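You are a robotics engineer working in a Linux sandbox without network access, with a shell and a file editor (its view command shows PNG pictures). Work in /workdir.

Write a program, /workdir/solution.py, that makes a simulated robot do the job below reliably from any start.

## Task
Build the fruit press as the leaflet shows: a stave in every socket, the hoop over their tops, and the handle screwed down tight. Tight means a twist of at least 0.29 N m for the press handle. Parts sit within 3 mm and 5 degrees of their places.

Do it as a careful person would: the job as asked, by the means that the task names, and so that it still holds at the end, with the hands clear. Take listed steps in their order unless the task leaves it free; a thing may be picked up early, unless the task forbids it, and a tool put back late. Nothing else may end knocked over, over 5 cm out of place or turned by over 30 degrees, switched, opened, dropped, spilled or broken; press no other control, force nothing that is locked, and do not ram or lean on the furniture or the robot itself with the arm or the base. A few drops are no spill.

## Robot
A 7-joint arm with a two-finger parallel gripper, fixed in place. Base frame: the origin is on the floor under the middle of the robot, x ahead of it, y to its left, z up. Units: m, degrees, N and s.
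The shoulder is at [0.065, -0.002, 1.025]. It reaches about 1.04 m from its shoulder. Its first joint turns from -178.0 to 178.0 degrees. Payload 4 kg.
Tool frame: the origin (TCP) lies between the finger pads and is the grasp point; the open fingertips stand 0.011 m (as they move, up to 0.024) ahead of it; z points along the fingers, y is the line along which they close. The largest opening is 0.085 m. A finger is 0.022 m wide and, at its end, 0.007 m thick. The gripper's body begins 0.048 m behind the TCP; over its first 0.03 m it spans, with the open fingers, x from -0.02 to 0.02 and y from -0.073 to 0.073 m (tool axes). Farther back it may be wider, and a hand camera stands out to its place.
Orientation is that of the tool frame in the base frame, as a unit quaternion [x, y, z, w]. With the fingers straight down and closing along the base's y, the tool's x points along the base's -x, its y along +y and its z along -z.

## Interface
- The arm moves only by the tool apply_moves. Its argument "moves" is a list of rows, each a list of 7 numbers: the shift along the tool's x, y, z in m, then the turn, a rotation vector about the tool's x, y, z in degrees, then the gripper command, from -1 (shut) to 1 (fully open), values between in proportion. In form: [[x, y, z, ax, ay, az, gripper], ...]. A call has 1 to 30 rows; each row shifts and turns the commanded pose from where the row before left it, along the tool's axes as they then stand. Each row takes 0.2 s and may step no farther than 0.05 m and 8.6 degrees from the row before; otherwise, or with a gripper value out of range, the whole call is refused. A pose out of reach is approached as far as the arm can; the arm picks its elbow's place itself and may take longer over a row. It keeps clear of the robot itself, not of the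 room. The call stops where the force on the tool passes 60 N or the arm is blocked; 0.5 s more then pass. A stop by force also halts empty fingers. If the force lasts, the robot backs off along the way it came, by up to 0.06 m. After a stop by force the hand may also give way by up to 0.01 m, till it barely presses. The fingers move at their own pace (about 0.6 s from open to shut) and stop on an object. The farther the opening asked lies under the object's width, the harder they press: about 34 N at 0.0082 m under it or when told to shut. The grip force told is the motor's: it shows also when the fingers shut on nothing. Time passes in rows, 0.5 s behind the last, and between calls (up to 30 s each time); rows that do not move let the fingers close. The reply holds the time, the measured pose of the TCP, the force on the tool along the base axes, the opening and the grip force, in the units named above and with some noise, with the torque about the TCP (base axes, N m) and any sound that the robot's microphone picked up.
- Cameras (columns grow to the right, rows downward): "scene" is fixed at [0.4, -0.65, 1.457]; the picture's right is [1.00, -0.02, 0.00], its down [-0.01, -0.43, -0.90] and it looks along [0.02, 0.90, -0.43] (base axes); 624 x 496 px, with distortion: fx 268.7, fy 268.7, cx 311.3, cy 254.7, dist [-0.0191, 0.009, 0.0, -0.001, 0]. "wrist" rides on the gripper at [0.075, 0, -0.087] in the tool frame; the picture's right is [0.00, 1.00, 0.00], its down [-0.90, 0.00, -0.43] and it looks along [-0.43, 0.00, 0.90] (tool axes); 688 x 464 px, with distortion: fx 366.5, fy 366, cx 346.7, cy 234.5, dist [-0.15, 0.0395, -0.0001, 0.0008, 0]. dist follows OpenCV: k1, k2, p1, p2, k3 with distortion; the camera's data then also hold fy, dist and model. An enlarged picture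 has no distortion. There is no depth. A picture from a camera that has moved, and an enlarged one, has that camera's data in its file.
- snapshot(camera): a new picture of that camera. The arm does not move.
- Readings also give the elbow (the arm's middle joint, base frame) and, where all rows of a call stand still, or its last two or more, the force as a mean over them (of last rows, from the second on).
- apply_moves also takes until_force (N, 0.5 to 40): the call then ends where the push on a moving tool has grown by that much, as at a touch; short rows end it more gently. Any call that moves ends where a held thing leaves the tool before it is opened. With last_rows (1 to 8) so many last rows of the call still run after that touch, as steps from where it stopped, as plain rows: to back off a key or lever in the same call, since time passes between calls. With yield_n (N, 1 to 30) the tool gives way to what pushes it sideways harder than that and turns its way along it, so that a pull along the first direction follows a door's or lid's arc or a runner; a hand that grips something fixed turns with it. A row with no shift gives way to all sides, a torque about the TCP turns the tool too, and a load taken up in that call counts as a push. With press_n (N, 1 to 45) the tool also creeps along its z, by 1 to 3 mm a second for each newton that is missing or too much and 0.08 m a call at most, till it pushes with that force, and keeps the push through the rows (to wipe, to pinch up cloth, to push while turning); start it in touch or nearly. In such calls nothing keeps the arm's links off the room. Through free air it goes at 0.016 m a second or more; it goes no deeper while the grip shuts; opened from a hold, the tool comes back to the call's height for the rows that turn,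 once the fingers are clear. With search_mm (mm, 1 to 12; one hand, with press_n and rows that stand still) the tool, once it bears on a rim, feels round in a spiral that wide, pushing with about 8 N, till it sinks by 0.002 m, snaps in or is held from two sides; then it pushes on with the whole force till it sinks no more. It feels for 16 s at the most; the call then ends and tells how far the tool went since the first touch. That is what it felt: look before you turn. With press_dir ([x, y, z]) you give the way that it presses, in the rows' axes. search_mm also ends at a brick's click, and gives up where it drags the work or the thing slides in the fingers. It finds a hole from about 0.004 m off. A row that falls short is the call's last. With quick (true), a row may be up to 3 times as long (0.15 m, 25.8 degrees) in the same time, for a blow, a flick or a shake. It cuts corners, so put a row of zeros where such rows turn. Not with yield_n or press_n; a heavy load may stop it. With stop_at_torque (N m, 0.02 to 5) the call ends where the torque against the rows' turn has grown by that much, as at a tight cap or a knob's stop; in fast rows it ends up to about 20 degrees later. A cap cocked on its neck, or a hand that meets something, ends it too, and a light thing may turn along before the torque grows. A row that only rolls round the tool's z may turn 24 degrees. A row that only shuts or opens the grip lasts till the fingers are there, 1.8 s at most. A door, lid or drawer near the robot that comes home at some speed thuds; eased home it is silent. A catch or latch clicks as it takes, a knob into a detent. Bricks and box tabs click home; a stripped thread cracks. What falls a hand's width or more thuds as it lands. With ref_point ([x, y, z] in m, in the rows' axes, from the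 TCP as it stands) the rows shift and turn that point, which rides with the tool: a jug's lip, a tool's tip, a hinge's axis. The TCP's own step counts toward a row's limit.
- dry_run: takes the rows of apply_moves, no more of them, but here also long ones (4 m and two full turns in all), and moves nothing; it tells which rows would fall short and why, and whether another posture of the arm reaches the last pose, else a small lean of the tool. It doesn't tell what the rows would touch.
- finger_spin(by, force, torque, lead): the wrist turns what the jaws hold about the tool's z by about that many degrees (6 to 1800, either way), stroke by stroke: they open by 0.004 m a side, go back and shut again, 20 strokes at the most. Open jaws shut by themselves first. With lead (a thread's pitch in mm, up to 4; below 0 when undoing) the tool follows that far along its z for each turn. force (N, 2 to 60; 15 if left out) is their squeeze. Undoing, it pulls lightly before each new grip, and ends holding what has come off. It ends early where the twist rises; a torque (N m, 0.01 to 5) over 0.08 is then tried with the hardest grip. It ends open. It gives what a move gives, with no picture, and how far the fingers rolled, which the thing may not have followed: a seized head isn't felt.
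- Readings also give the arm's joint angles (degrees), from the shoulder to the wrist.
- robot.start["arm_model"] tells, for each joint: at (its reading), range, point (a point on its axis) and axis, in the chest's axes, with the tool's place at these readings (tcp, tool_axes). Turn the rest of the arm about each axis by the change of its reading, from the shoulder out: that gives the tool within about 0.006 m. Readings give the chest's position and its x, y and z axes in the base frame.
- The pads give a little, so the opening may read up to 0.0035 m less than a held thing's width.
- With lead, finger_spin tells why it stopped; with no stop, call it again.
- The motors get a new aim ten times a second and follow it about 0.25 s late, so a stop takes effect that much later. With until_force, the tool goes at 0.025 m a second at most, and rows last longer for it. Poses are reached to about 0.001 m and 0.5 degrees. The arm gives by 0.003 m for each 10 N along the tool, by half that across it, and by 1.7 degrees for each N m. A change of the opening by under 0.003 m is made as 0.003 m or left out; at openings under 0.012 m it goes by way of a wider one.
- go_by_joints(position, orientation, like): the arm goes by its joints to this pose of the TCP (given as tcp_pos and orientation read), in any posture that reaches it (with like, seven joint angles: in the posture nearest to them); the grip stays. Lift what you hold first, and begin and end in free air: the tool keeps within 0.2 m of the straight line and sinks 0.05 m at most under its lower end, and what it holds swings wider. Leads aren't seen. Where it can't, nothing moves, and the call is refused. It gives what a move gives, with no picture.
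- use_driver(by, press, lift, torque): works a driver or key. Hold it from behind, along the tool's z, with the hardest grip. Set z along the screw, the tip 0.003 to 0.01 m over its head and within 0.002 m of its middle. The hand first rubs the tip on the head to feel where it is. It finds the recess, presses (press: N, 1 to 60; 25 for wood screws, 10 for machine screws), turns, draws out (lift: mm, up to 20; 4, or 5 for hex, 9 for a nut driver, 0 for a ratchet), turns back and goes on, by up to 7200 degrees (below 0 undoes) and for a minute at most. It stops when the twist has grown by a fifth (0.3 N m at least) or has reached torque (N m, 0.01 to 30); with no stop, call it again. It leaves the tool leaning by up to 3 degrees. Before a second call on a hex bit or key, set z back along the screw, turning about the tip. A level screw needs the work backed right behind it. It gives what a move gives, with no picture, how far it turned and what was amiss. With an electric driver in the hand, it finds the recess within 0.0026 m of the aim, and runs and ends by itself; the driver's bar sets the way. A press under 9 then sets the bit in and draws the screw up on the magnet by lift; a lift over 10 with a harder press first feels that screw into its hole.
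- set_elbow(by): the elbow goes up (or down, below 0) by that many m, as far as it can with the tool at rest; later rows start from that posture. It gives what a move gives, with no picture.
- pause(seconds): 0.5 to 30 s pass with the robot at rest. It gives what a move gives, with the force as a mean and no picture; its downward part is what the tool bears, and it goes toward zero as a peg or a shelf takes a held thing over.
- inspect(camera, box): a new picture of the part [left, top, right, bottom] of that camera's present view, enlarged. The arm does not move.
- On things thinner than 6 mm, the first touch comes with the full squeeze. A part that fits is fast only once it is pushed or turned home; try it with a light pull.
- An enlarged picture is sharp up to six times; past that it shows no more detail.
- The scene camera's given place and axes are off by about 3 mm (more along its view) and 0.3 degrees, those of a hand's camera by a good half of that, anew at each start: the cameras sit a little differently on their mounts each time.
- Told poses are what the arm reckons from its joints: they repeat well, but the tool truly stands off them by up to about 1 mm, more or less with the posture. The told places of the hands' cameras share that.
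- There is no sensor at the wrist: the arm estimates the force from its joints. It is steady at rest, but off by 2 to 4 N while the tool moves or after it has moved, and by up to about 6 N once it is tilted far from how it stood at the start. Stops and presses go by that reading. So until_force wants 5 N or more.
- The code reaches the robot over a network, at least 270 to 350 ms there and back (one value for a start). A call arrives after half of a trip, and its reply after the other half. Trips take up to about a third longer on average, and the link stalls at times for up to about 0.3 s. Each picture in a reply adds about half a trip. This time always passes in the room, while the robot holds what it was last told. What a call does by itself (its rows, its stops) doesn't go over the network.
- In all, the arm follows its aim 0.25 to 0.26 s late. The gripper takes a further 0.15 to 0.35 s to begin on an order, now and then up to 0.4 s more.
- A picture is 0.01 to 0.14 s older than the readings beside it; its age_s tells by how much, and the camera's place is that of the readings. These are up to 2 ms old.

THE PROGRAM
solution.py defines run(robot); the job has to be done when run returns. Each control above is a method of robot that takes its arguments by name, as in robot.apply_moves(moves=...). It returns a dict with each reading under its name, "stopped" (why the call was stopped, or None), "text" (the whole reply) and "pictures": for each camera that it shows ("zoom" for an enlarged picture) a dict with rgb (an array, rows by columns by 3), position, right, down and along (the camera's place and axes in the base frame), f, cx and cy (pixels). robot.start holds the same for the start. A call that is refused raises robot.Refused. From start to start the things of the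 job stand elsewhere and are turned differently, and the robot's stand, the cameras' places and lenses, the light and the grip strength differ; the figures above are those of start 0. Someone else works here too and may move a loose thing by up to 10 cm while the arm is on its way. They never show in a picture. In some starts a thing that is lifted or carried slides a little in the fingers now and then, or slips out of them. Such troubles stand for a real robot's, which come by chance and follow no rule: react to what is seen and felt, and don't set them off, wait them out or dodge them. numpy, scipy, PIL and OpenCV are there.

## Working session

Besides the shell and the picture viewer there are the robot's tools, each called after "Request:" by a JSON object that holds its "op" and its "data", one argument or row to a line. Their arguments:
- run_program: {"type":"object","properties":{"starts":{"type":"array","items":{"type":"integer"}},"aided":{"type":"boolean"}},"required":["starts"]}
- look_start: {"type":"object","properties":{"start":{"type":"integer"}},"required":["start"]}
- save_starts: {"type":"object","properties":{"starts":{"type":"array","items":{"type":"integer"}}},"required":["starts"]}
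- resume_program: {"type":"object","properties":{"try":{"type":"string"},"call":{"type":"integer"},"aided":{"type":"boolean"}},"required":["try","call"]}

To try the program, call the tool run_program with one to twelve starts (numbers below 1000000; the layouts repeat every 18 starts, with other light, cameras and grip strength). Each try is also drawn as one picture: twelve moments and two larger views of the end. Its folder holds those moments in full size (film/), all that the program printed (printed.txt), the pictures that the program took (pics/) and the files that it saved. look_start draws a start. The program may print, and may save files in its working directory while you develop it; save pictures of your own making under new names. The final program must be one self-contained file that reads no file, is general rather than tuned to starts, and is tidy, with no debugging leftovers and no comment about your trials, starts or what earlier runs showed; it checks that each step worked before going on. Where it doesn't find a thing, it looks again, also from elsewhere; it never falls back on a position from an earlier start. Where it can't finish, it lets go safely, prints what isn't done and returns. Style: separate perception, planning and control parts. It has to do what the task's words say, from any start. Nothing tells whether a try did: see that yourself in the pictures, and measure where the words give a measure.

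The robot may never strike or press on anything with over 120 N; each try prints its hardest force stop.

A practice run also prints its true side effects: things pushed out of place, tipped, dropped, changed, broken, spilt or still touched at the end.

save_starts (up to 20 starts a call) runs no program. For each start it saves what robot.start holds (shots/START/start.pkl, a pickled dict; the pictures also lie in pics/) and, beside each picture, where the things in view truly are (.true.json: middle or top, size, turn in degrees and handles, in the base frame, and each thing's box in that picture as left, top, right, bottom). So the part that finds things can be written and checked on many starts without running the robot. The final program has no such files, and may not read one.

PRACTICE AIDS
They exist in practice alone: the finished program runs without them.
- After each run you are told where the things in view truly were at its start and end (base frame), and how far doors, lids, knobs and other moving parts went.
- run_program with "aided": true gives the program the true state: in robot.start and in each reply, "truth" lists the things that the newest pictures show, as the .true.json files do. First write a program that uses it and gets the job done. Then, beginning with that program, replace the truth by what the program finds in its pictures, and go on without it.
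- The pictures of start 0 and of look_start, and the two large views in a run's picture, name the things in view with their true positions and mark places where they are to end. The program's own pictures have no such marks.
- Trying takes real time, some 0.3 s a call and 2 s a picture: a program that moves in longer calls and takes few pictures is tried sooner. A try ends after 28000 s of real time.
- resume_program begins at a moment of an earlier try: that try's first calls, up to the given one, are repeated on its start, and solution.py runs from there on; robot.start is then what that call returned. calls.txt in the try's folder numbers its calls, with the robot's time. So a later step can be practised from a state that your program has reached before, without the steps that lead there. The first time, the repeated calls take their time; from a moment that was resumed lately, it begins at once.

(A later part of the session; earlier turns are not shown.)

```bash
cd /workdir && wc -l src/*.py dev/*.py && cat src/1_geometry.py
```

```text
   268 src/1_geometry.py
   537 src/2_perception.py
   465 src/3_planning.py
   148 src/4_control.py
   435 src/5_job.py
    55 dev/base.py
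   166 dev/e.py
    23 dev/e1.py
    28 dev/e2.py
    30 dev/e3.py
    58 dev/hooks.py
    26 dev/kin0.py
    58 dev/lib.py
    10 dev/meas.py
     9 dev/mont.py
    62 dev/panfit.py
     5 dev/sub.py
    10 dev/t.py
     8 dev/x1.py
    20 dev/x2.py
    14 dev/x3.py
  2435 total
"""Builds the fruit press in the leaflet's order: plate, blocks, staves, hoop, collar, handle.

The file has five parts: geometry (the kit's and the hand's shapes), perception, planning,
control, and the job itself. Lengths are in m, angles in degrees, poses are 4 x 4 matrices.
"""
import itertools
from dataclasses import dataclass
from functools import lru_cache

import cv2
import numpy as np
from scipy.ndimage import gaussian_filter1d, map_coordinates
from scipy.spatial.transform import Rotation

# =====================================================================================
# Geometry
# =====================================================================================

MM = 0.001
X, Y, Z = np.eye(3)

STAVE_WIDTH, STAVE_THICK, STAVE_LENGTH = 0.022, 0.012, 0.125
SOCKETS, SOCKET_CIRCLE, SOCKET_WIDTH, SOCKET_THICK = 12, 0.064, 0.0227, 0.0127
PAN_FLOOR, PAN_RADIUS = 0.040, 0.099
RING_TOP, RING_RADIUS = 0.058, 0.0753
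RIM_TOP, RIM_INNER = 0.054, 0.0949
SPINDLE_TOP, SPINDLE_RADIUS, THREAD_PITCH, THREAD_LENGTH = 0.207, 0.006, 0.002, 0.008
PLATE_HEIGHT, BLOCK_HEIGHT, COLLAR_HEIGHT, HANDLE_HEIGHT = 0.030, 0.036, 0.012, 0.024
HOOP_OUTER, HOOP_INNER, HOOP_HEIGHT, HOOP_LIP = 0.075, 0.052, 0.020, 0.0075
HOOP_SEAT = PAN_FLOOR + STAVE_LENGTH - 0.016
PLATE_HUB_RADIUS = 0.020
PAD_HALF_WIDTH = 0.011
FULL_OPENING = 0.085
CAMERA_PLACE = np.array([0.075, 0.0, -0.0875])


def unit(v):
    v = np.asarray(v, float)
    return v / np.maximum(np.linalg.norm(v, axis=-1, keepdims=True), 1e-12)


def wrap(angle, period=360.0):
    return (angle + period / 2) % period - period / 2


def bearing(v):
    return float(np.degrees(np.arctan2(v[1], v[0])))


def direction(angle):
    a = np.radians(angle)
    return np.stack([np.cos(a), np.sin(a), np.zeros_like(a)], -1)


def turn(vector):
    """Rotation matrix of a rotation vector in degrees."""
    return cv2.Rodrigues(np.radians(np.asarray(vector, float)))[0]


def turn_vector(rotation):
    return Rotation.from_matrix(rotation).as_rotvec(degrees=True)


def pose(place=(0, 0, 0), rotation=np.eye(3)):
    out = np.eye(4)
    out[:3, :3], out[:3, 3] = rotation, place
    return out


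def inverse(frame):
    return pose(-frame[:3, :3].T @ frame[:3, 3], frame[:3, :3].T)


def apply(frame, points):
    return np.asarray(points) @ frame[:3, :3].T + frame[:3, 3]


def shifted(frame, by):
    return pose(frame[:3, 3] + by, frame[:3, :3])


def turned_about(point, vector):
    """The motion that turns space by a rotation vector about a point."""
    rotation = turn(vector)
    return pose(point - rotation @ point, rotation)


def rigid(frame):
    """The nearest pose with square axes."""
    u, _, vt = np.linalg.svd(frame[:3, :3])
    return pose(frame[:3, 3], u @ vt)


def between(a, b, count):
    """Evenly spaced poses from a (left out) to b."""
    shift, spin = b[:3, 3] - a[:3, 3], turn_vector(a[:3, :3].T @ b[:3, :3])
    return [pose(a[:3, 3] + shift * s, a[:3, :3] @ turn(spin * s)) for s in np.linspace(0, 1, count + 1)[1:]]


def difference(a, b):
    """How far two poses differ; a degree counts about as a millimetre."""
    return float(np.linalg.norm((a - b)[:3] * [0.04, 0.04, 0.04, 1]))


def apart(a, b):
    """Level distance between two poses."""
    return float(np.linalg.norm(a[:2, 3] - b[:2, 3]))


def lean(frame):
    """Angle between a pose's z and the vertical."""
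    return float(np.degrees(np.arccos(np.clip(frame[2, 2], -1, 1))))


def attitude(heading, tilt=0.0):
    """Tool axes with the camera toward heading and the fingers raised by tilt toward it."""
    return turn(Z * heading) @ turn(-Y * tilt) @ np.diag([1.0, -1.0, -1.0])


def circle(radius, height, count=48):
    return direction(np.arange(count) * 360 / count) * radius + Z * height


def drum(radius, low, high, bevel=0.001, at=0.0):
    rings = [(radius - bevel, low), (radius, low + bevel), (radius, high - bevel), (radius - bevel, high)]
    return np.vstack([circle(r, z) for r, z in rings]) + X * at


def corners(low, high):
    return np.array(list(itertools.product(*zip(low, high))), float)


@dataclass(frozen=True, eq=False)
class Kind:
    """A kind of part, made of convex pieces. Its origin is the middle of its foot; built in, its z points up."""
    name: str
    count: int
    colour: str
    height: float
    radius: float
    grip_width: float
    pieces: tuple
    bore: float = 0.0

    @property
    def middle(self):
        return Z * self.height / 2


STAVE = Kind("stave", SOCKETS, "wood", STAVE_LENGTH, 0.0125, STAVE_WIDTH, (np.vstack([
    corners((-0.011, -0.006, 0.003), (0.011, 0.006, STAVE_LENGTH - 0.003)),
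    corners((-0.0095, -0.0045, 0.0), (0.0095, 0.0045, STAVE_LENGTH))]),))
PLATE = Kind("plate", 1, "wood", PLATE_HEIGHT, 0.051, 0.040, (drum(0.051, 0, 0.014),), 0.0068)
BLOCK = Kind("block", 3, "wood", BLOCK_HEIGHT, 0.025, 0.050, (drum(0.025, 0, BLOCK_HEIGHT, 0.002),), 0.0068)
COLLAR = Kind("collar", 1, "wood", COLLAR_HEIGHT, 0.016, 0.032, (drum(0.016, 0, COLLAR_HEIGHT),), 0.0067)
HOOP = Kind("hoop", 1, "dark", HOOP_HEIGHT, HOOP_OUTER, HOOP_OUTER - HOOP_INNER,
            (drum(HOOP_OUTER, 0, HOOP_HEIGHT, 0.0005),), HOOP_INNER)
HANDLE = Kind("handle", 1, "red", HANDLE_HEIGHT, 0.0575, 0.032, (
    drum(0.016, 0, HANDLE_HEIGHT), corners((-0.048, -0.007, 0.008), (0.048, 0.007, 0.020)),
    drum(0.0095, 0.008, 0.026, 0.002, -0.048), drum(0.0095, 0.008, 0.026, 0.002, 0.048)), 0.0065)
KINDS = (PLATE, BLOCK, STAVE, HOOP, COLLAR, HANDLE)
HOOP_SECTORS = tuple(np.array([direction(a + b) * r + Z * z for b in (0, 15) for r, z in (
    (HOOP_INNER, HOOP_LIP), (HOOP_INNER, HOOP_HEIGHT), (HOOP_OUTER, 0), (HOOP_OUTER, HOOP_HEIGHT))])
    for a in range(0, 360, 15))
PAN_PIECES = (drum(PAN_RADIUS, 0.0, RING_TOP), drum(SPINDLE_RADIUS, PAN_FLOOR, SPINDLE_TOP))


def socket_pose(index):
    """Where a stave stands, in the pan's frame; the pan's x points away from its spout."""
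    angle = (index + 0.5) * 360 / SOCKETS
    return pose(direction(angle) * SOCKET_CIRCLE + Z * PAN_FLOOR, turn(Z * (angle + 90)))


def fingertip(gap):
    """How far the fingertips stand ahead of the TCP; they swing on links as they close."""
    return float(np.sqrt(0.05715 ** 2 - (gap / 2 - 0.005) ** 2) - 0.0326)


@dataclass(frozen=True, eq=False)
class Solid:
    """A box, or a cylinder about its z, and the extra room that it is to be given."""
    frame: np.ndarray
    half: np.ndarray
    round: bool = False
    margin: float = 0.0

    @staticmethod
    def between(low, high, **more):
        low, high = np.array(low) * MM, np.array(high) * MM
        return Solid(pose((low + high) / 2), abs(high - low) / 2, **more)

    def vertices(self):
        if self.round:
            return apply(self.frame, np.vstack([circle(self.half[0], s * self.half[2], 16) for s in (-1, 1)]))
        return apply(self.frame, corners(-self.half, self.half))

    def distance(self, points):
        local = abs((points - self.frame[:3, 3]) @ self.frame[:3, :3])
        if self.round:
            out = np.stack([np.hypot(local[:, 0], local[:, 1]), local[:, 2]], -1) - self.half[1:]
        else:
            out = local - self.half
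        return np.linalg.norm(np.maximum(out, 0), axis=-1) + np.minimum(out.max(-1), 0) - self.margin


@lru_cache(maxsize=None)
def _hand_solids(gap_mm):
    g, tip = gap_mm / 2, fingertip(gap_mm * MM) / MM
    solids = []
    for s in (-1, 1):
        solids += [Solid.between((-11, s * g, tip - 6), (11, s * (g + 7), tip)),
                   Solid.between((-11, s * g, tip - 38), (11, s * (g + 12), tip - 6)),
                   Solid.between((-14, s * g, tip - 50), (14, s * (g + 26), tip - 34)),
                   Solid.between((-19, s * g / 2, tip - 66), (19, s * min(g + 42, 73), tip - 48))]
    span = 58 + 0.36 * g
    return tuple(solids + [
        Solid.between((-20, -span, -94), (20, span, -42)),
        Solid.between((-39, -39, -130), (39, 39, -92), round=True, margin=0.003),
        Solid.between((-47, -47, -310), (47, 47, -130), round=True, margin=0.005),
        Solid(pose((0.0715, 0, -0.090), turn(-Y * 25.5)), np.array([0.0105, 0.022, 0.0115]), margin=0.005),
        Solid.between((30, -9, -116), (62, 9, -92), margin=0.003),
        Solid.between((-51, -18, -109), (-28, 18, -75), margin=0.004),
        Solid.between((30, -48, -153), (72, 48, -124), margin=0.005)])


def hand_solids(gap):
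    """The gripper, its cameras and the wrist, in the tool frame."""
    return _hand_solids(int(round(gap / MM)))


def hand_in_sight(gap):
    """The convex pieces of the gripper that its own camera sees, in the tool frame."""
    g, tip = gap / 2 / MM, fingertip(gap) / MM
    finger = [corners((-11, g, tip - 38), (11, g + 7.5, tip)),
              np.vstack([corners((-8, g + 6, tip - 10), (8, g + 10, tip - 8)),
                         corners((-8, g + 6, tip - 38), (8, g + 15, tip - 26))]),
              np.vstack([corners((-14, g + 3, tip - 46), (17, g + 15, tip - 38)),
                         corners((-14, 12, -70), (19.5, 20, -60))]),
              np.vstack([corners((-12, g + 10, tip - 52), (12, g + 31, tip - 42)),
                         corners((-12, 40, -75), (12, 56 + 0.4 * g, -65))])]
    return [corners((-17, -40, -70), (17, 40, -51)) * MM] + [p * [1, s, 1] * MM for p in finger for s in (-1, 1)]


def part_solids(kind, frame):
    """A part's pieces as solids, with the part at the given pose."""
    solids = []
    for piece in kind.pieces:
        low, high = piece.min(0), piece.max(0)
        solids.append(Solid(frame @ pose((low + high) / 2), (high - low) / 2, round=len(piece) > 16))
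    return tuple(solids)


@dataclass(eq=False)
class Thing:
    """A part at a pose. Of two sightings the one with the lower doubt is kept."""
    kind: Kind
    frame: np.ndarray
    doubt: float = 0.0

    @property
    def middle(self):
        return apply(self.frame, self.kind.middle)

    def pieces(self):
        """Convex pieces that together fill the part."""
        return [apply(self.frame, piece) for piece in (HOOP_SECTORS if self.kind is HOOP else self.kind.pieces)]
```

```bash
cd /workdir && head -c 29000 src/2_perception.py
```

```text
# =====================================================================================
# Perception
# =====================================================================================

def told_camera(picture):
    return rigid(pose(picture["position"], np.stack([picture["right"], picture["down"], picture["along"]], 1)))


class View:
    """A picture with its camera. mount corrects the camera's told place (mm) and axes (degrees)."""
    COLOURS = ("wood", "red", "light")

    def __init__(self, picture, white=np.ones(3), mount=np.zeros(6), tool=None, gap=None):
        self.picture, self.white, self.tool, self.gap = picture, white, tool, gap
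        self.size = picture["rgb"].shape[:2]
        self.focal = np.array([picture["f"], picture.get("fy") or picture["f"]])
        self.centre = np.array([picture["cx"], picture["cy"]])
        dist = picture.get("dist")
        self.dist = np.zeros(5) if dist is None else np.asarray(dist, float)
        self._channels, self._slopes = {}, None
        self.remount(mount)

    def remount(self, mount):
        camera = told_camera(self.picture) @ pose(mount[:3] * MM, turn(mount[3:]))
        self.place, self.axes = camera[:3, 3], camera[:3, :3]

    def _ideal(self, points):
        local = (np.asarray(points) - self.place) @ self.axes
        return local[..., :2] / np.maximum(local[..., 2:], 0.004)

    def _to_pixels(self, xy):
        k1, k2, p1, p2, k3 = self.dist
        x, y = xy[..., 0], xy[..., 1]
        r2 = np.minimum(x * x + y * y, 2.5)
        gain = 1 + r2 * (k1 + r2 * (k2 + r2 * k3))
        return np.stack([x * gain + 2 * p1 * x * y + p2 * (r2 + 2 * x * x),
                         y * gain + 2 * p2 * x * y + p1 * (r2 + 2 * y * y)], -1) * self.focal + self.centre

    def project(self, points):
        return self._to_pixels(self._ideal(points))

    def on_level(self, pixels, height):
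        """Where the rays through pixels meet the level plane at height."""
        pixels = np.asarray(pixels, float)
        xy = (pixels - self.centre) / self.focal
        for _ in range(12):
            xy = xy + (pixels - self._to_pixels(xy)) / self.focal
        rays = np.concatenate([xy, np.ones_like(xy[..., :1])], -1) @ self.axes.T
        return self.place + rays * (height - self.place[2]) / np.minimum(rays[..., 2:], -0.02)

    def scale(self, point):
        """Pixels per m at a point."""
        return self.focal[0] / max((point - self.place) @ self.axes[:, 2], 0.02)

    def sample(self, image, pixels, outside=0.0):
        return map_coordinates(image, [pixels[..., 1], pixels[..., 0]], output=np.float32, order=1, cval=outside)

    def channel(self, name):
        """An image that is high on things of the named colour."""
        if not self._channels:
            rgb = cv2.GaussianBlur(self.picture["rgb"].astype(np.float32), (0, 0), 0.7)
            r, g, b = np.moveaxis(rgb / self.white.astype(np.float32), -1, 0)
            light = np.log((r + g + b) / 3 + 8)
            self._channels = {"wood": (np.minimum(g, r) - b) / (g + b + 24), "red": (r - g) / (r + g + 16),
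                              "light": light * 0.3, "dark": np.log(np.maximum(r, g) + 8) * -0.3,
                              "paint": r / 400}
        return self._channels[name]

    def contrast(self, pixels, normals):
        """How sharply the picture changes along the normals, per pixel."""
        if self._slopes is None:
            self._slopes = [np.gradient(cv2.GaussianBlur(self.channel(name), (0, 0), 1.0)) for name in self.COLOURS]
        return np.linalg.norm([self.sample(across, pixels) * normals[..., 0] + self.sample(down, pixels) * normals[..., 1]
                               for down, across in self._slopes], axis=0)

    def colour_mask(self, colour):
        wood, red = self.channel("wood"), self.channel("red")
        if colour == "wood":
            return (wood > 0.11) & (red > 0.03) & (red < wood + 0.13)
        if colour == "red":
            return (red > 0.17) & (red > wood + 0.13)
        dark = self.channel("dark")
        small = cv2.resize(dark, None, fx=0.25, fy=0.25, interpolation=cv2.INTER_AREA)
        width = int(self.focal[0] * 0.08) | 1
        around = cv2.morphologyEx(small, cv2.MORPH_OPEN, np.ones((width, width), np.uint8))
        return (dark - cv2.resize(around, self.size[::-1]) > 0.135) & (abs(red) < 0.09) & (abs(wood) < 0.09)

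    def hull(self, vertices):
        """Indices of the vertices on a convex piece's outline, in order."""
        return cv2.convexHull(self._ideal(vertices).astype(np.float32), returnPoints=False)[:, 0]

    def cover(self, pieces, grow=0):
        """The pixels that convex pieces cover."""
        mask = np.zeros(self.size, np.uint8)
        steps = np.linspace(0, 1, 6, endpoint=False)[None, :, None]
        for piece in pieces:
            if ((piece - self.place) @ self.axes[:, 2]).max() > 0.02:
                xy = self._ideal(piece)[self.hull(piece)]
                xy = (xy[:, None] + steps * (np.roll(xy, -1, 0) - xy)[:, None]).reshape(-1, 2)
                cv2.fillPoly(mask, [np.round(self._to_pixels(xy) * 4).astype(np.int32)], 1, shift=2)
        return cv2.dilate(mask, np.ones((2 * grow + 1,) * 2, np.uint8)) if grow else mask

    def hidden(self, pieces=()):
        """The pixels taken by the hand and by the given pieces."""
        hand = [] if self.tool is None else [apply(self.tool, piece) for piece in hand_in_sight(self.gap)]
        return self.cover(hand + list(pieces), grow=2)

    def box_around(self, points, border=8):
        pixels = self.project(points)
        low = np.clip(pixels.min(0) - border, 0, np.array(self.size[::-1]) - 40)
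        high = np.clip(pixels.max(0) + border, low + 40, self.size[::-1])
        return [int(v) for v in (*low, *high)]


def white_balance(picture, pixels=None):
    """The colour cast, from the picture's nearly grey pixels (or from those among the given ones)."""
    rgb = cv2.blur(picture["rgb"].astype(np.float32), (5, 5))
    if pixels is not None:
        pixels = pixels[((pixels >= 0) & (pixels < rgb.shape[1::-1])).all(1)].astype(int)
        rgb = rgb[pixels[:, 1], pixels[:, 0]]
    rgb = rgb.reshape(-1, 3)
    grey = rgb[(rgb.min(1) > np.maximum(50, 0.72 * rgb.max(1))) & (rgb.max(1) < 245)]
    return np.median(grey / grey.mean(1, keepdims=True), 0) if len(grey) > 50 else np.ones(3)


@dataclass
class Edges:
    """Model points, and the pixels and normals of the picture's edges that they were matched with."""
    points: np.ndarray
    pixels: np.ndarray
    normals: np.ndarray
    sought: int

    def misfit(self, view, frame):
        return ((view.project(apply(frame, self.points)) - self.pixels) * self.normals).sum(1)


def find_edges(view, channel, frame, points, normals, reach, hidden):
    """Looks along each image normal, up to reach pixels either way, for where the channel falls.

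    With no channel, any change of colour or brightness counts.
    """
    pixels = view.project(apply(frame, points))
    steps = np.arange(-np.ceil(reach) - 2, np.ceil(reach) + 2.1, 0.5)
    lines = pixels[:, None] + steps[None, :, None] * normals[:, None]
    along = normals[:, None, ::-1] * [1, -1]
    values = [sum(view.sample(view.channel(name), lines + s * along) for s in (-1.5, 0, 1.5)) / 3
              for name in ([channel] if channel else View.COLOURS)]
    slopes = gaussian_filter1d(values, 2.0, order=1, axis=2)
    blind = gaussian_filter1d(view.sample(hidden, lines, outside=1.0), 1.5, axis=1) > 0.05
    fall = np.where(blind, 0, -slopes[0] if channel else np.linalg.norm(slopes, axis=0))
    peaks = (fall[:, 1:-1] >= fall[:, :-2]) & (fall[:, 1:-1] > fall[:, 2:]) & ~blind[:, :-2] & ~blind[:, 2:]
    merit = np.where(peaks, fall[:, 1:-1], 0) / (1 + (steps[1:-1] / (reach + 2)) ** 2)
    rows, best = np.arange(len(points)), merit.argmax(1) + 1
    a, b, c = fall[rows, best - 1], fall[rows, best], fall[rows, best + 1]
    offset = steps[best] + 0.25 * np.clip((a - c) / np.minimum(a - 2 * b + c, -1e-9), -1, 1)
    in_sight = ~blind[:, len(steps) // 2]
    good = in_sight & (merit.max(1) > 0.004)
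    return Edges(points[good], (pixels + offset[:, None] * normals)[good], normals[good], int(in_sight.sum()))


def level_normals(view, frame, points, outward):
    """Image normals of level edges whose low side lies toward outward (in the model's frame)."""
    pixels = view.project(apply(frame, points))
    along = view.project(apply(frame, points + np.cross(outward, Z) * 1e-4)) - pixels
    normals = unit(along[:, ::-1] * [1, -1])
    side = ((view.project(apply(frame, points + outward * 1e-4)) - pixels) * normals).sum(1)
    return normals * np.where(side < 0, -1, 1)[:, None]


def outline(view, kind, frame):
    """Model points on a part's outline as the camera sees it, with outward image normals."""
    points, normals = [], []
    placed = [apply(frame, piece) for piece in kind.pieces]
    for i, piece in enumerate(kind.pieces):
        order = view.hull(placed[i])
        order = np.append(order, order[0])
        run = np.append(0, np.cumsum(np.linalg.norm(np.diff(view.project(placed[i][order]), axis=0), axis=1) + 1e-9))
        count = int(np.clip(run[-1] / 3, 24, 240))
        at = (np.arange(count) + 0.5) / count * run[-1]
        k = np.searchsorted(run, at) - 1
        edge = piece[order[k + 1]] - piece[order[k]]
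        found = piece[order[k]] + edge * ((at - run[k]) / (run[k + 1] - run[k]))[:, None]
        pixels = view.project(apply(frame, found))
        along = view.project(apply(frame, found + unit(edge) * 1e-4)) - pixels
        keep = np.ones(count, bool)
        if len(placed) > 1:
            keep = view.sample(view.cover(placed[:i] + placed[i + 1:], grow=1), pixels) < 0.5
        points.append(found[keep])
        normals.append(unit(along[:, ::-1] * [1, -1])[keep])
    if kind is HOOP:
        inward = -circle(1.0, 0.0, 120)
        wall_seen = ((apply(inverse(frame), view.place) + inward * kind.bore) * inward).sum(1) > 0
        points.append(-inward * kind.bore + np.outer(np.where(wall_seen, HOOP_LIP, kind.height), Z))
        normals.append(level_normals(view, frame, points[-1], inward))
    return np.vstack(points), np.vstack(normals)


def solve(misfit, x, spread, tolerance):
    """Robust least squares from x; spread is how far each unknown is expected to be from zero."""
    prior = 1 / np.asarray(spread, float) ** 2
    for _ in range(2):
        errors = misfit(x)
        slopes = np.stack([(misfit(x + e * 0.01) - errors) / 0.01 for e in np.eye(len(x))], 1)
        step = np.zeros(len(x))
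        for widen in (4, 2, 1, 1, 1):
            weight = 1 / (1 + ((errors + slopes @ step) / (tolerance * widen)) ** 2) ** 2 / 4
            normal = slopes.T @ (slopes * weight[:, None]) + np.diag(prior)
            step = -np.linalg.solve(normal, slopes.T @ (weight * errors) + prior * x)
        x = x + step
    return x


def narrowing(first, last=2.5):
    """Search widths in pixels, halving from first to last."""
    return np.geomspace(max(first, last), last, 2 + int(np.log2(max(first / last, 1))))


def fit_outline(view, kind, pose_of, spread, reach, hidden):
    """Fits the unknowns of a part's pose to its outline. Gives the pose and the share that matches.

    A last unknown takes up the pixel or so by which blur swells a bright part.
    """
    x = np.zeros(len(spread) + 1)
    scale = view.scale(apply(pose_of(x), kind.middle))
    for pixels in narrowing(reach * scale):
        frame = pose_of(x)
        edges = find_edges(view, kind.colour, frame, *outline(view, kind, frame), pixels, hidden)
        if len(edges.points) < 10:
            return frame, 0.0
        x = solve(lambda v: edges.misfit(view, pose_of(v)) + v[-1], x, (*spread, 0.3), pixels / 2)
    close = abs(edges.misfit(view, pose_of(x)) + np.clip(x[-1], -1.2, 1.2)) < max(1.2, 0.0006 * scale)
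    return pose_of(x), close.sum() / edges.sought


def slid(frame, middle):
    """Poses got by sliding (mm) and turning (degrees) a thing on its level support."""
    return lambda x: shifted(turned_about(middle, Z * x[2]) @ frame, np.array([x[0], x[1], 0]) * MM)


def blobs(mask, least):
    """Each connected patch of a mask as its filled picture and its border pixels."""
    mask = cv2.morphologyEx(mask.astype(np.uint8), cv2.MORPH_OPEN, np.ones((3, 3), np.uint8))
    for border in cv2.findContours(mask, cv2.RETR_EXTERNAL, cv2.CHAIN_APPROX_NONE)[0]:
        if cv2.contourArea(border) >= least:
            yield cv2.drawContours(np.zeros_like(mask), [border], -1, 1, -1), border[:, 0]


def footprint(view, border, height):
    """Middle, length, width and bearing of the rectangle round a patch, taken to lie at height."""
    (x, y), (a, b), angle = cv2.minAreaRect((view.on_level(border, height)[:, :2] / MM).astype(np.float32))
    return np.array([x * MM, y * MM, height]), max(a, b) * MM, min(a, b) * MM, angle + (90 if b > a else 0)


# ------------------------------------------------------------------ the pan and the leaflet

@lru_cache(maxsize=None)
def pan_edges():
    """Points on the sharp edges of sockets, ring and rim, each with the way to its darker side."""
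    points, outward = [], []
    for index in range(SOCKETS):
        frame = shifted(socket_pose(index), Z * (RING_TOP - PAN_FLOOR))
        for s in (-1, 1):
            for u in (-0.35, -0.12, 0.12, 0.35):
                points.append(apply(frame, [u * SOCKET_WIDTH, s * SOCKET_THICK / 2, 0]))
                outward.append(-s * frame[:3, 1])
            for u in (-0.25, 0.0, 0.25):
                points.append(apply(frame, [s * SOCKET_WIDTH / 2, u * SOCKET_THICK, 0]))
                outward.append(-s * frame[:3, 0])
    rays = circle(1.0, 0.0, 90)
    return (np.vstack([points, circle(RING_RADIUS, RING_TOP, 90), circle(RIM_INNER, RIM_TOP, 90)]),
            np.vstack([outward, rays, -rays]))


def spot_pan(view):
    """The rough middle of the pan's rim, from the largest round red patch and its apparent size."""
    best = None
    red = cv2.morphologyEx(view.colour_mask("red").astype(np.uint8), cv2.MORPH_CLOSE, np.ones((3, 3), np.uint8))
    for patch, border in blobs(red, 300):
        rays = unit(view.on_level(border, view.place[2] - 1.0) - view.place)
        sight = unit(rays.mean(0))
        across = rays @ unit(np.cross(sight, Z + X * 1e-6))
        middle = view.place + sight * 2 * PAN_RADIUS / np.ptp(across)
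        _, length, width, _ = footprint(view, border, middle[2])
        if width > 0.15 and length < 0.32 and np.hypot(*middle[:2]) < 1.1 and 0.5 < middle[2] < 1.0:
            if best is None or patch.sum() > best[0]:
                best = patch.sum(), middle
    return None if best is None else best[1]


def match_pan(view, frame, reach, hidden):
    points, outward = pan_edges()
    return find_edges(view, "paint", frame, points, level_normals(view, frame, points, outward), reach, hidden)


def moved_pan(frame, x):
    return pose(frame[:3, 3] + x[:3] * MM, turn(Z * x[3]) @ frame[:3, :3])


def fit_pan(view, frame, reach=0.003, in_front=(), spread=(5, 5, 0.3, 2)):
    """Refines the pan's pose in one picture. Gives it, the share of edges that match and their number."""
    x = np.zeros(4)
    hidden = view.hidden(in_front)
    for pixels in narrowing(reach * view.scale(frame[:3, 3])):
        edges = match_pan(view, moved_pan(frame, x), pixels, hidden)
        if len(edges.points) < 20:
            return frame, 0.0, 0
        x = solve(lambda v: edges.misfit(view, moved_pan(frame, v)), x, spread, pixels / 2)
    close = int((abs(edges.misfit(view, moved_pan(frame, x))) < 1.3).sum())
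    return moved_pan(frame, x), close / edges.sought, close


def wood_in_place(view, parts, in_front):
    """Whether a picture shows wood where the wooden ones of the parts should be."""
    drawn = view.cover([piece for t in parts if t.kind.colour == "wood" for piece in t.pieces()])
    hidden = view.hidden(in_front + [piece for t in parts if t.kind.colour != "wood" for piece in t.pieces()])
    seen = (cv2.erode(drawn, np.ones((3, 3), np.uint8)) > 0) & (hidden == 0)
    log("  wood", seen.sum(), seen.sum() and view.colour_mask("wood")[seen].mean().round(2))  #DEV
    return seen.sum() > 1500 and view.colour_mask("wood")[seen].mean() > 0.8


def find_pan(view):
    """The pan's pose, but for whole socket steps of turn, from a close picture; or None."""
    middle = spot_pan(view)
    if middle is None:
        return None
    fits = [fit_pan(view, pose(middle - Z * RIM_TOP, turn(Z * yaw)), 0.008, spread=(30, 30, 30, 10))
            for yaw in np.arange(0, 360 / SOCKETS, 5)]
    frame, share, _ = max(fits, key=lambda fit: fit[2])
    return frame if share > 0.7 else None


def calibrate(views, frame):
    """The hand camera's mounting error and the pan's pose, from pictures taken from several sides."""
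    x = np.zeros(10 + 6 * len(views))
    spread = np.r_[10, 10, 10, 5, [1.5] * 3, [0.15] * 3, ([0.15] * 3 + [0.04] * 3) * len(views)] * 1.5

    def misfit(v, matches):
        errors = []
        for view, edges, wobble in zip(views, matches, v[10:].reshape(-1, 6)):
            view.remount(v[4:10] + wobble)
            errors.append(edges.misfit(view, moved_pan(frame, v)))
        return np.concatenate(errors)

    own = [fit_pan(view, frame, 0.006, spread=(10, 10, 10, 5))[0] for view in views]
    matches = [match_pan(view, seen, 3, view.hidden()) for view, seen in zip(views, own)]
    for tolerance in (20, 5, 1.2):
        x = solve(lambda v: misfit(v, matches), x, spread, tolerance)
    return x[4:10], moved_pan(frame, x)


def face_spout(views, frame, in_front=()):
    """Turns the pan's pose by whole socket steps so that its x points away from the steel spout."""
    angles = np.arange(SOCKETS) * 360 / SOCKETS
    scores = []
    for view in views:
        hidden, row = view.hidden([*(apply(frame, piece) for piece in PAN_PIECES), *in_front]), []
        for angle in angles:
            local = [[[-r, s, 0.036] for r in np.linspace(0.103, 0.116, 8)]
                     for s in (-0.011, -0.003, -0.0015, 0.0, 0.0015, 0.003, 0.011)]
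            pixels = view.project(apply(frame @ pose(rotation=turn(Z * angle)), local))
            seen = (view.sample(hidden, pixels, outside=1.0) < 0.5).all(0)
            grey = np.maximum(view.sample(view.channel("wood"), pixels), view.sample(view.channel("red"), pixels)) < 0.1
            light = view.sample(view.channel("light"), pixels)
            gleam = (light[1:-1].max(0) - light[[0, -1]].max(0)) * grey[3]
            row.append(gleam[seen].sum())
        scores.append(row)
    return frame @ pose(rotation=turn(Z * angles[np.sum(scores, 0).argmax()]))


LEAFLET_WIDTH, LEAFLET_DEPTH, LEAFLET_HEIGHT = 0.42, 0.17, 0.265


def find_leaflet(views, pan):
    """The pose of the leaflet's foot, a long pale edge behind the pan; its x points to the back."""
    away = bearing(pan[:3, 3])
    angles, depths = away + np.arange(-56, 57, 2.0), np.arange(0.09, 0.32, 0.005)
    sides = np.arange(-0.42, 0.421, 0.01)
    ahead, left = direction(angles)[:, None, None], direction(angles + 90)[:, None, None]
    points = pan[:3, 3] + ahead * depths[:, None, None] + left * sides[:, None]
    total, count = np.zeros(points.shape[:3]), np.zeros(points.shape[:3])
    for view in views:
        hidden = view.hidden([apply(pan, piece) for piece in PAN_PIECES]) | view.colour_mask("wood")
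        near, far = view.project(points - ahead * 0.007), view.project(points + ahead * 0.007)
        seen = view.sample(hidden, near, 1.0) + view.sample(hidden, far, 1.0) < 0.1
        rise = view.sample(view.channel("light"), far) - view.sample(view.channel("light"), near)
        total += seen * (np.clip(rise, 0, 0.08) - 0.03)
        count += seen
    span = int(LEAFLET_WIDTH / 0.01)
    running = np.cumsum(total / np.maximum(count, 1), axis=2)
    score = (running[..., span:] - running[..., :-span]) / span
    a, d, s = np.unravel_index(score.argmax(), score.shape)
    return pose(points[a, d, s + span // 2], turn(Z * angles[a])) if score.max() > 0.012 else None


# ------------------------------------------------------------------ loose parts

def resting(kind, rotation, middle, table):
    """The pose of a part that lies on the table with its middle over the given point."""
    frame = pose(middle - rotation @ kind.middle, rotation)
    return shifted(frame, Z * (table - min(apply(frame, piece)[:, 2].min() for piece in kind.pieces)))


def guesses(view, colour, border, table):
    """The parts and poses that could account for a patch, judged by its size; the likelier ones first."""
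    def lying(kind, height, rotation):
        middle, _, _, angle = footprint(view, border, table + height / 2)
        return kind, resting(kind, turn(Z * angle) @ rotation, middle, table)

    _, length, width, _ = footprint(view, border, table + 0.012)
    upright, on_side = np.eye(3), turn(Y * 90)
    if colour == "red" and 0.085 < length < 0.14 and 0.022 < width < 0.06:
        yield lying(HANDLE, 0.034, upright)
    if colour != "wood":
        return
    if 0.09 < length < 0.15 and 0.009 < width < 0.042:
        yield lying(STAVE, STAVE_THICK, on_side @ turn(Z * 90))
        yield lying(STAVE, STAVE_WIDTH, on_side)
    if 0.092 < length < 0.135 and 0.07 < width:
        yield lying(PLATE, 0.014, upright)
    if 0.045 < length < 0.105 and 0.036 < width < 0.068:
        yield lying(BLOCK, BLOCK_HEIGHT, upright)
    if 0.027 < length < 0.052 and 0.025 < width < 0.04:
        yield lying(COLLAR, COLLAR_HEIGHT, upright)


def sighting(view, kind, frame, hidden, reach):
    """Fits a guessed part to the picture; gives it as a Thing, and the share of its outline that matches."""
    middle = apply(frame, kind.middle)
    spread = (30, 30, 30 if kind in (STAVE, HANDLE) or lean(frame) > 45 else 0.01)
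    frame, share = fit_outline(view, kind, slid(frame, middle), spread, reach, hidden)
    sight = view.place - middle
    return Thing(kind, frame, float(sight @ sight / sight[2] / max(share, 0.01))), share


def find_hoop(view, table, hidden):
    """The dark ring of the hoop's size in a picture, or None."""
    step, top = 0.003, table + HOOP_HEIGHT
    axis = np.arange(-0.6, 0.6, step)
    grid = np.stack([*np.meshgrid(axis + view.place[0], axis + view.place[1]), np.full((len(axis),) * 2, top)], -1)
    pixels = view.project(grid)
    seen = 1 - view.sample(hidden, pixels, outside=1.0)
    dark = view.sample(view.colour_mask("dark").astype(np.uint8), pixels)
    radius = np.hypot(*np.mgrid[-34:35, -34:35]) * step
    band = ((radius > HOOP_INNER + step) & (radius < HOOP_OUTER - step)).astype(np.float32)
    rest = ((radius < HOOP_INNER - 0.016) | ((radius > HOOP_OUTER + 0.016) & (radius < 0.1))).astype(np.float32)
    score = cv2.filter2D(dark * seen, -1, band / band.sum() - rest / rest.sum())
    if score.max() < 0.45:
        return None
    middle = grid[np.unravel_index(score.argmax(), score.shape)]
    thing, share = sighting(view, HOOP, pose(middle - Z * HOOP_HEIGHT), hidden, 0.012)
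    return thing if share > 0.6 else None


def find_things(view, table, hidden):
    """The loose parts that lie on the table in plain sight."""
    things = []
    for colour in ("wood", "red"):
        for patch, border in blobs(view.colour_mask(colour) & (hidden == 0), 80):
            best = None
            for kind, frame in guesses(view, colour, border, table):
                thing, share = sighting(view, kind, frame, hidden, 0.008)
                drawn = view.cover(thing.pieces()) & (hidden == 0)
                overlap = (drawn & patch).sum() / (drawn | patch).sum()
                if share > 0.6 and overlap > 0.75 and (best is None or share + overlap > best[0] + 0.12):
                    best = share + overlap, thing
            if best:
                cut_off = view.sample(hidden, view.project(np.vstack(best[1].pieces())), outside=1.0).mean()
                best[1].doubt *= 1 + 4 * cut_off
                things.append(best[1])
    hoop = find_hoop(view, table, hidden)
    return things + [hoop] if hoop else things



# ------------------------------------------------------------------ the part in the hand

def sharp_edges(view, kind, frame):
    """A part's outline and the visible edges within it, with their image normals."""
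    eye = apply(inverse(frame), view.place)
    rays = circle(1.0, 0.0, 60)
    points, outward = np.zeros((0, 3)), np.zeros((0, 3))
    if 0 < kind.bore < 0.01:
        bevel = 0.002 if kind is BLOCK else 0.001
        top, bottom = rays * kind.bore + Z * (kind.height - bevel), rays * kind.bore + Z * bevel
        passing = bottom + (eye - bottom) * (top[0, 2] - bevel) / (eye[2] - bevel)
        through = np.linalg.norm(passing[:, :2], axis=1) < kind.bore - 0.001
        points, outward = np.vstack([top, bottom[through]]), np.vstack([rays, rays[through]])
    if kind is PLATE:
        points = np.vstack([points, rays * (PLATE_HUB_RADIUS - 0.0005) + Z * (kind.height - 0.0005)])
        outward = np.vstack([outward, rays])
    border, normals = outline(view, kind, frame)
    return np.vstack([border, points]), np.vstack([normals, level_normals(view, frame, points, outward)])


def fit_hold(view, held, in_front=()):
    """The held part's pose in the tool frame, and the share of its edges that match.

    It can only have slid over the pads or turned between them; the less of that, the likelier.
    """
    kind, hidden = held.kind, view.hidden(in_front)
    pads = Z * (fingertip(view.gap) - 0.01)

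    def pose_of(x):
        return view.tool @ shifted(turned_about(pads, x[3:]) @ held.frame, x[:3] * MM)

    def refined(x):
        for pixels in (3.0, 2.0):
            edges = find_edges(view, None, pose_of(x), *sharp_edges(view, kind, pose_of(x)), pixels - 1, hidden)
            if len(edges.points) < 15:
                return x, 0.0
            x = solve(lambda v: edges.misfit(view, pose_of(v)), x, (2, 0.5, 2, 0.5, 3, 0.5), pixels / 2)
        points, normals = sharp_edges(view, kind, pose_of(x))
        sought = telling(view.project(apply(pose_of(x), points)), normals).sum()
        return x, telling(edges.pixels, edges.normals)[abs(edges.misfit(view, pose_of(x))) < 1.2].sum() / sought

    def telling(pixels, normals):
        return (1 - view.sample(hidden, pixels, outside=1.0)) * (0.25 + abs(normals[:, 1]))

    fits = [refined(np.zeros(6))]
    if fits[0][1] < 0.85:
        sight = unit(pads - CAMERA_PLACE)
        slides = np.array([np.cross(Y, sight) * across + sight * deep
                           for across in np.arange(-10, 10.1, 0.5) for deep in np.arange(-9, 9.1, 1.5)])
        starts = []
        for angle in np.arange(-20, 20.1, 0.5 if kind is STAVE else 2.0):
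            frame = pose_of(np.r_[0, 0, 0, 0, angle, 0])
            points, normals = sharp_edges(view, kind, frame)
            pixels = view.project(apply(frame, points) + (slides @ view.tool[:3, :3].T * MM)[:, None])
            weight, contrast = telling(pixels, normals), view.contrast(pixels, normals)
            score = (weight * contrast / (contrast + 0.012)).sum(1) / (weight.sum(1) + 3)
            starts.append((score.max(), np.r_[slides[score.argmax()], 0, angle, 0]))
        fits += [refined(x) for _, x in sorted(starts, key=lambda start: -start[0])[:6]]
    x, share = max(fits, key=lambda fit: fit[1] - 0.03 * np.sqrt(abs(fit[0]).sum()))
    return inverse(view.tool) @ pose_of(x), share
```

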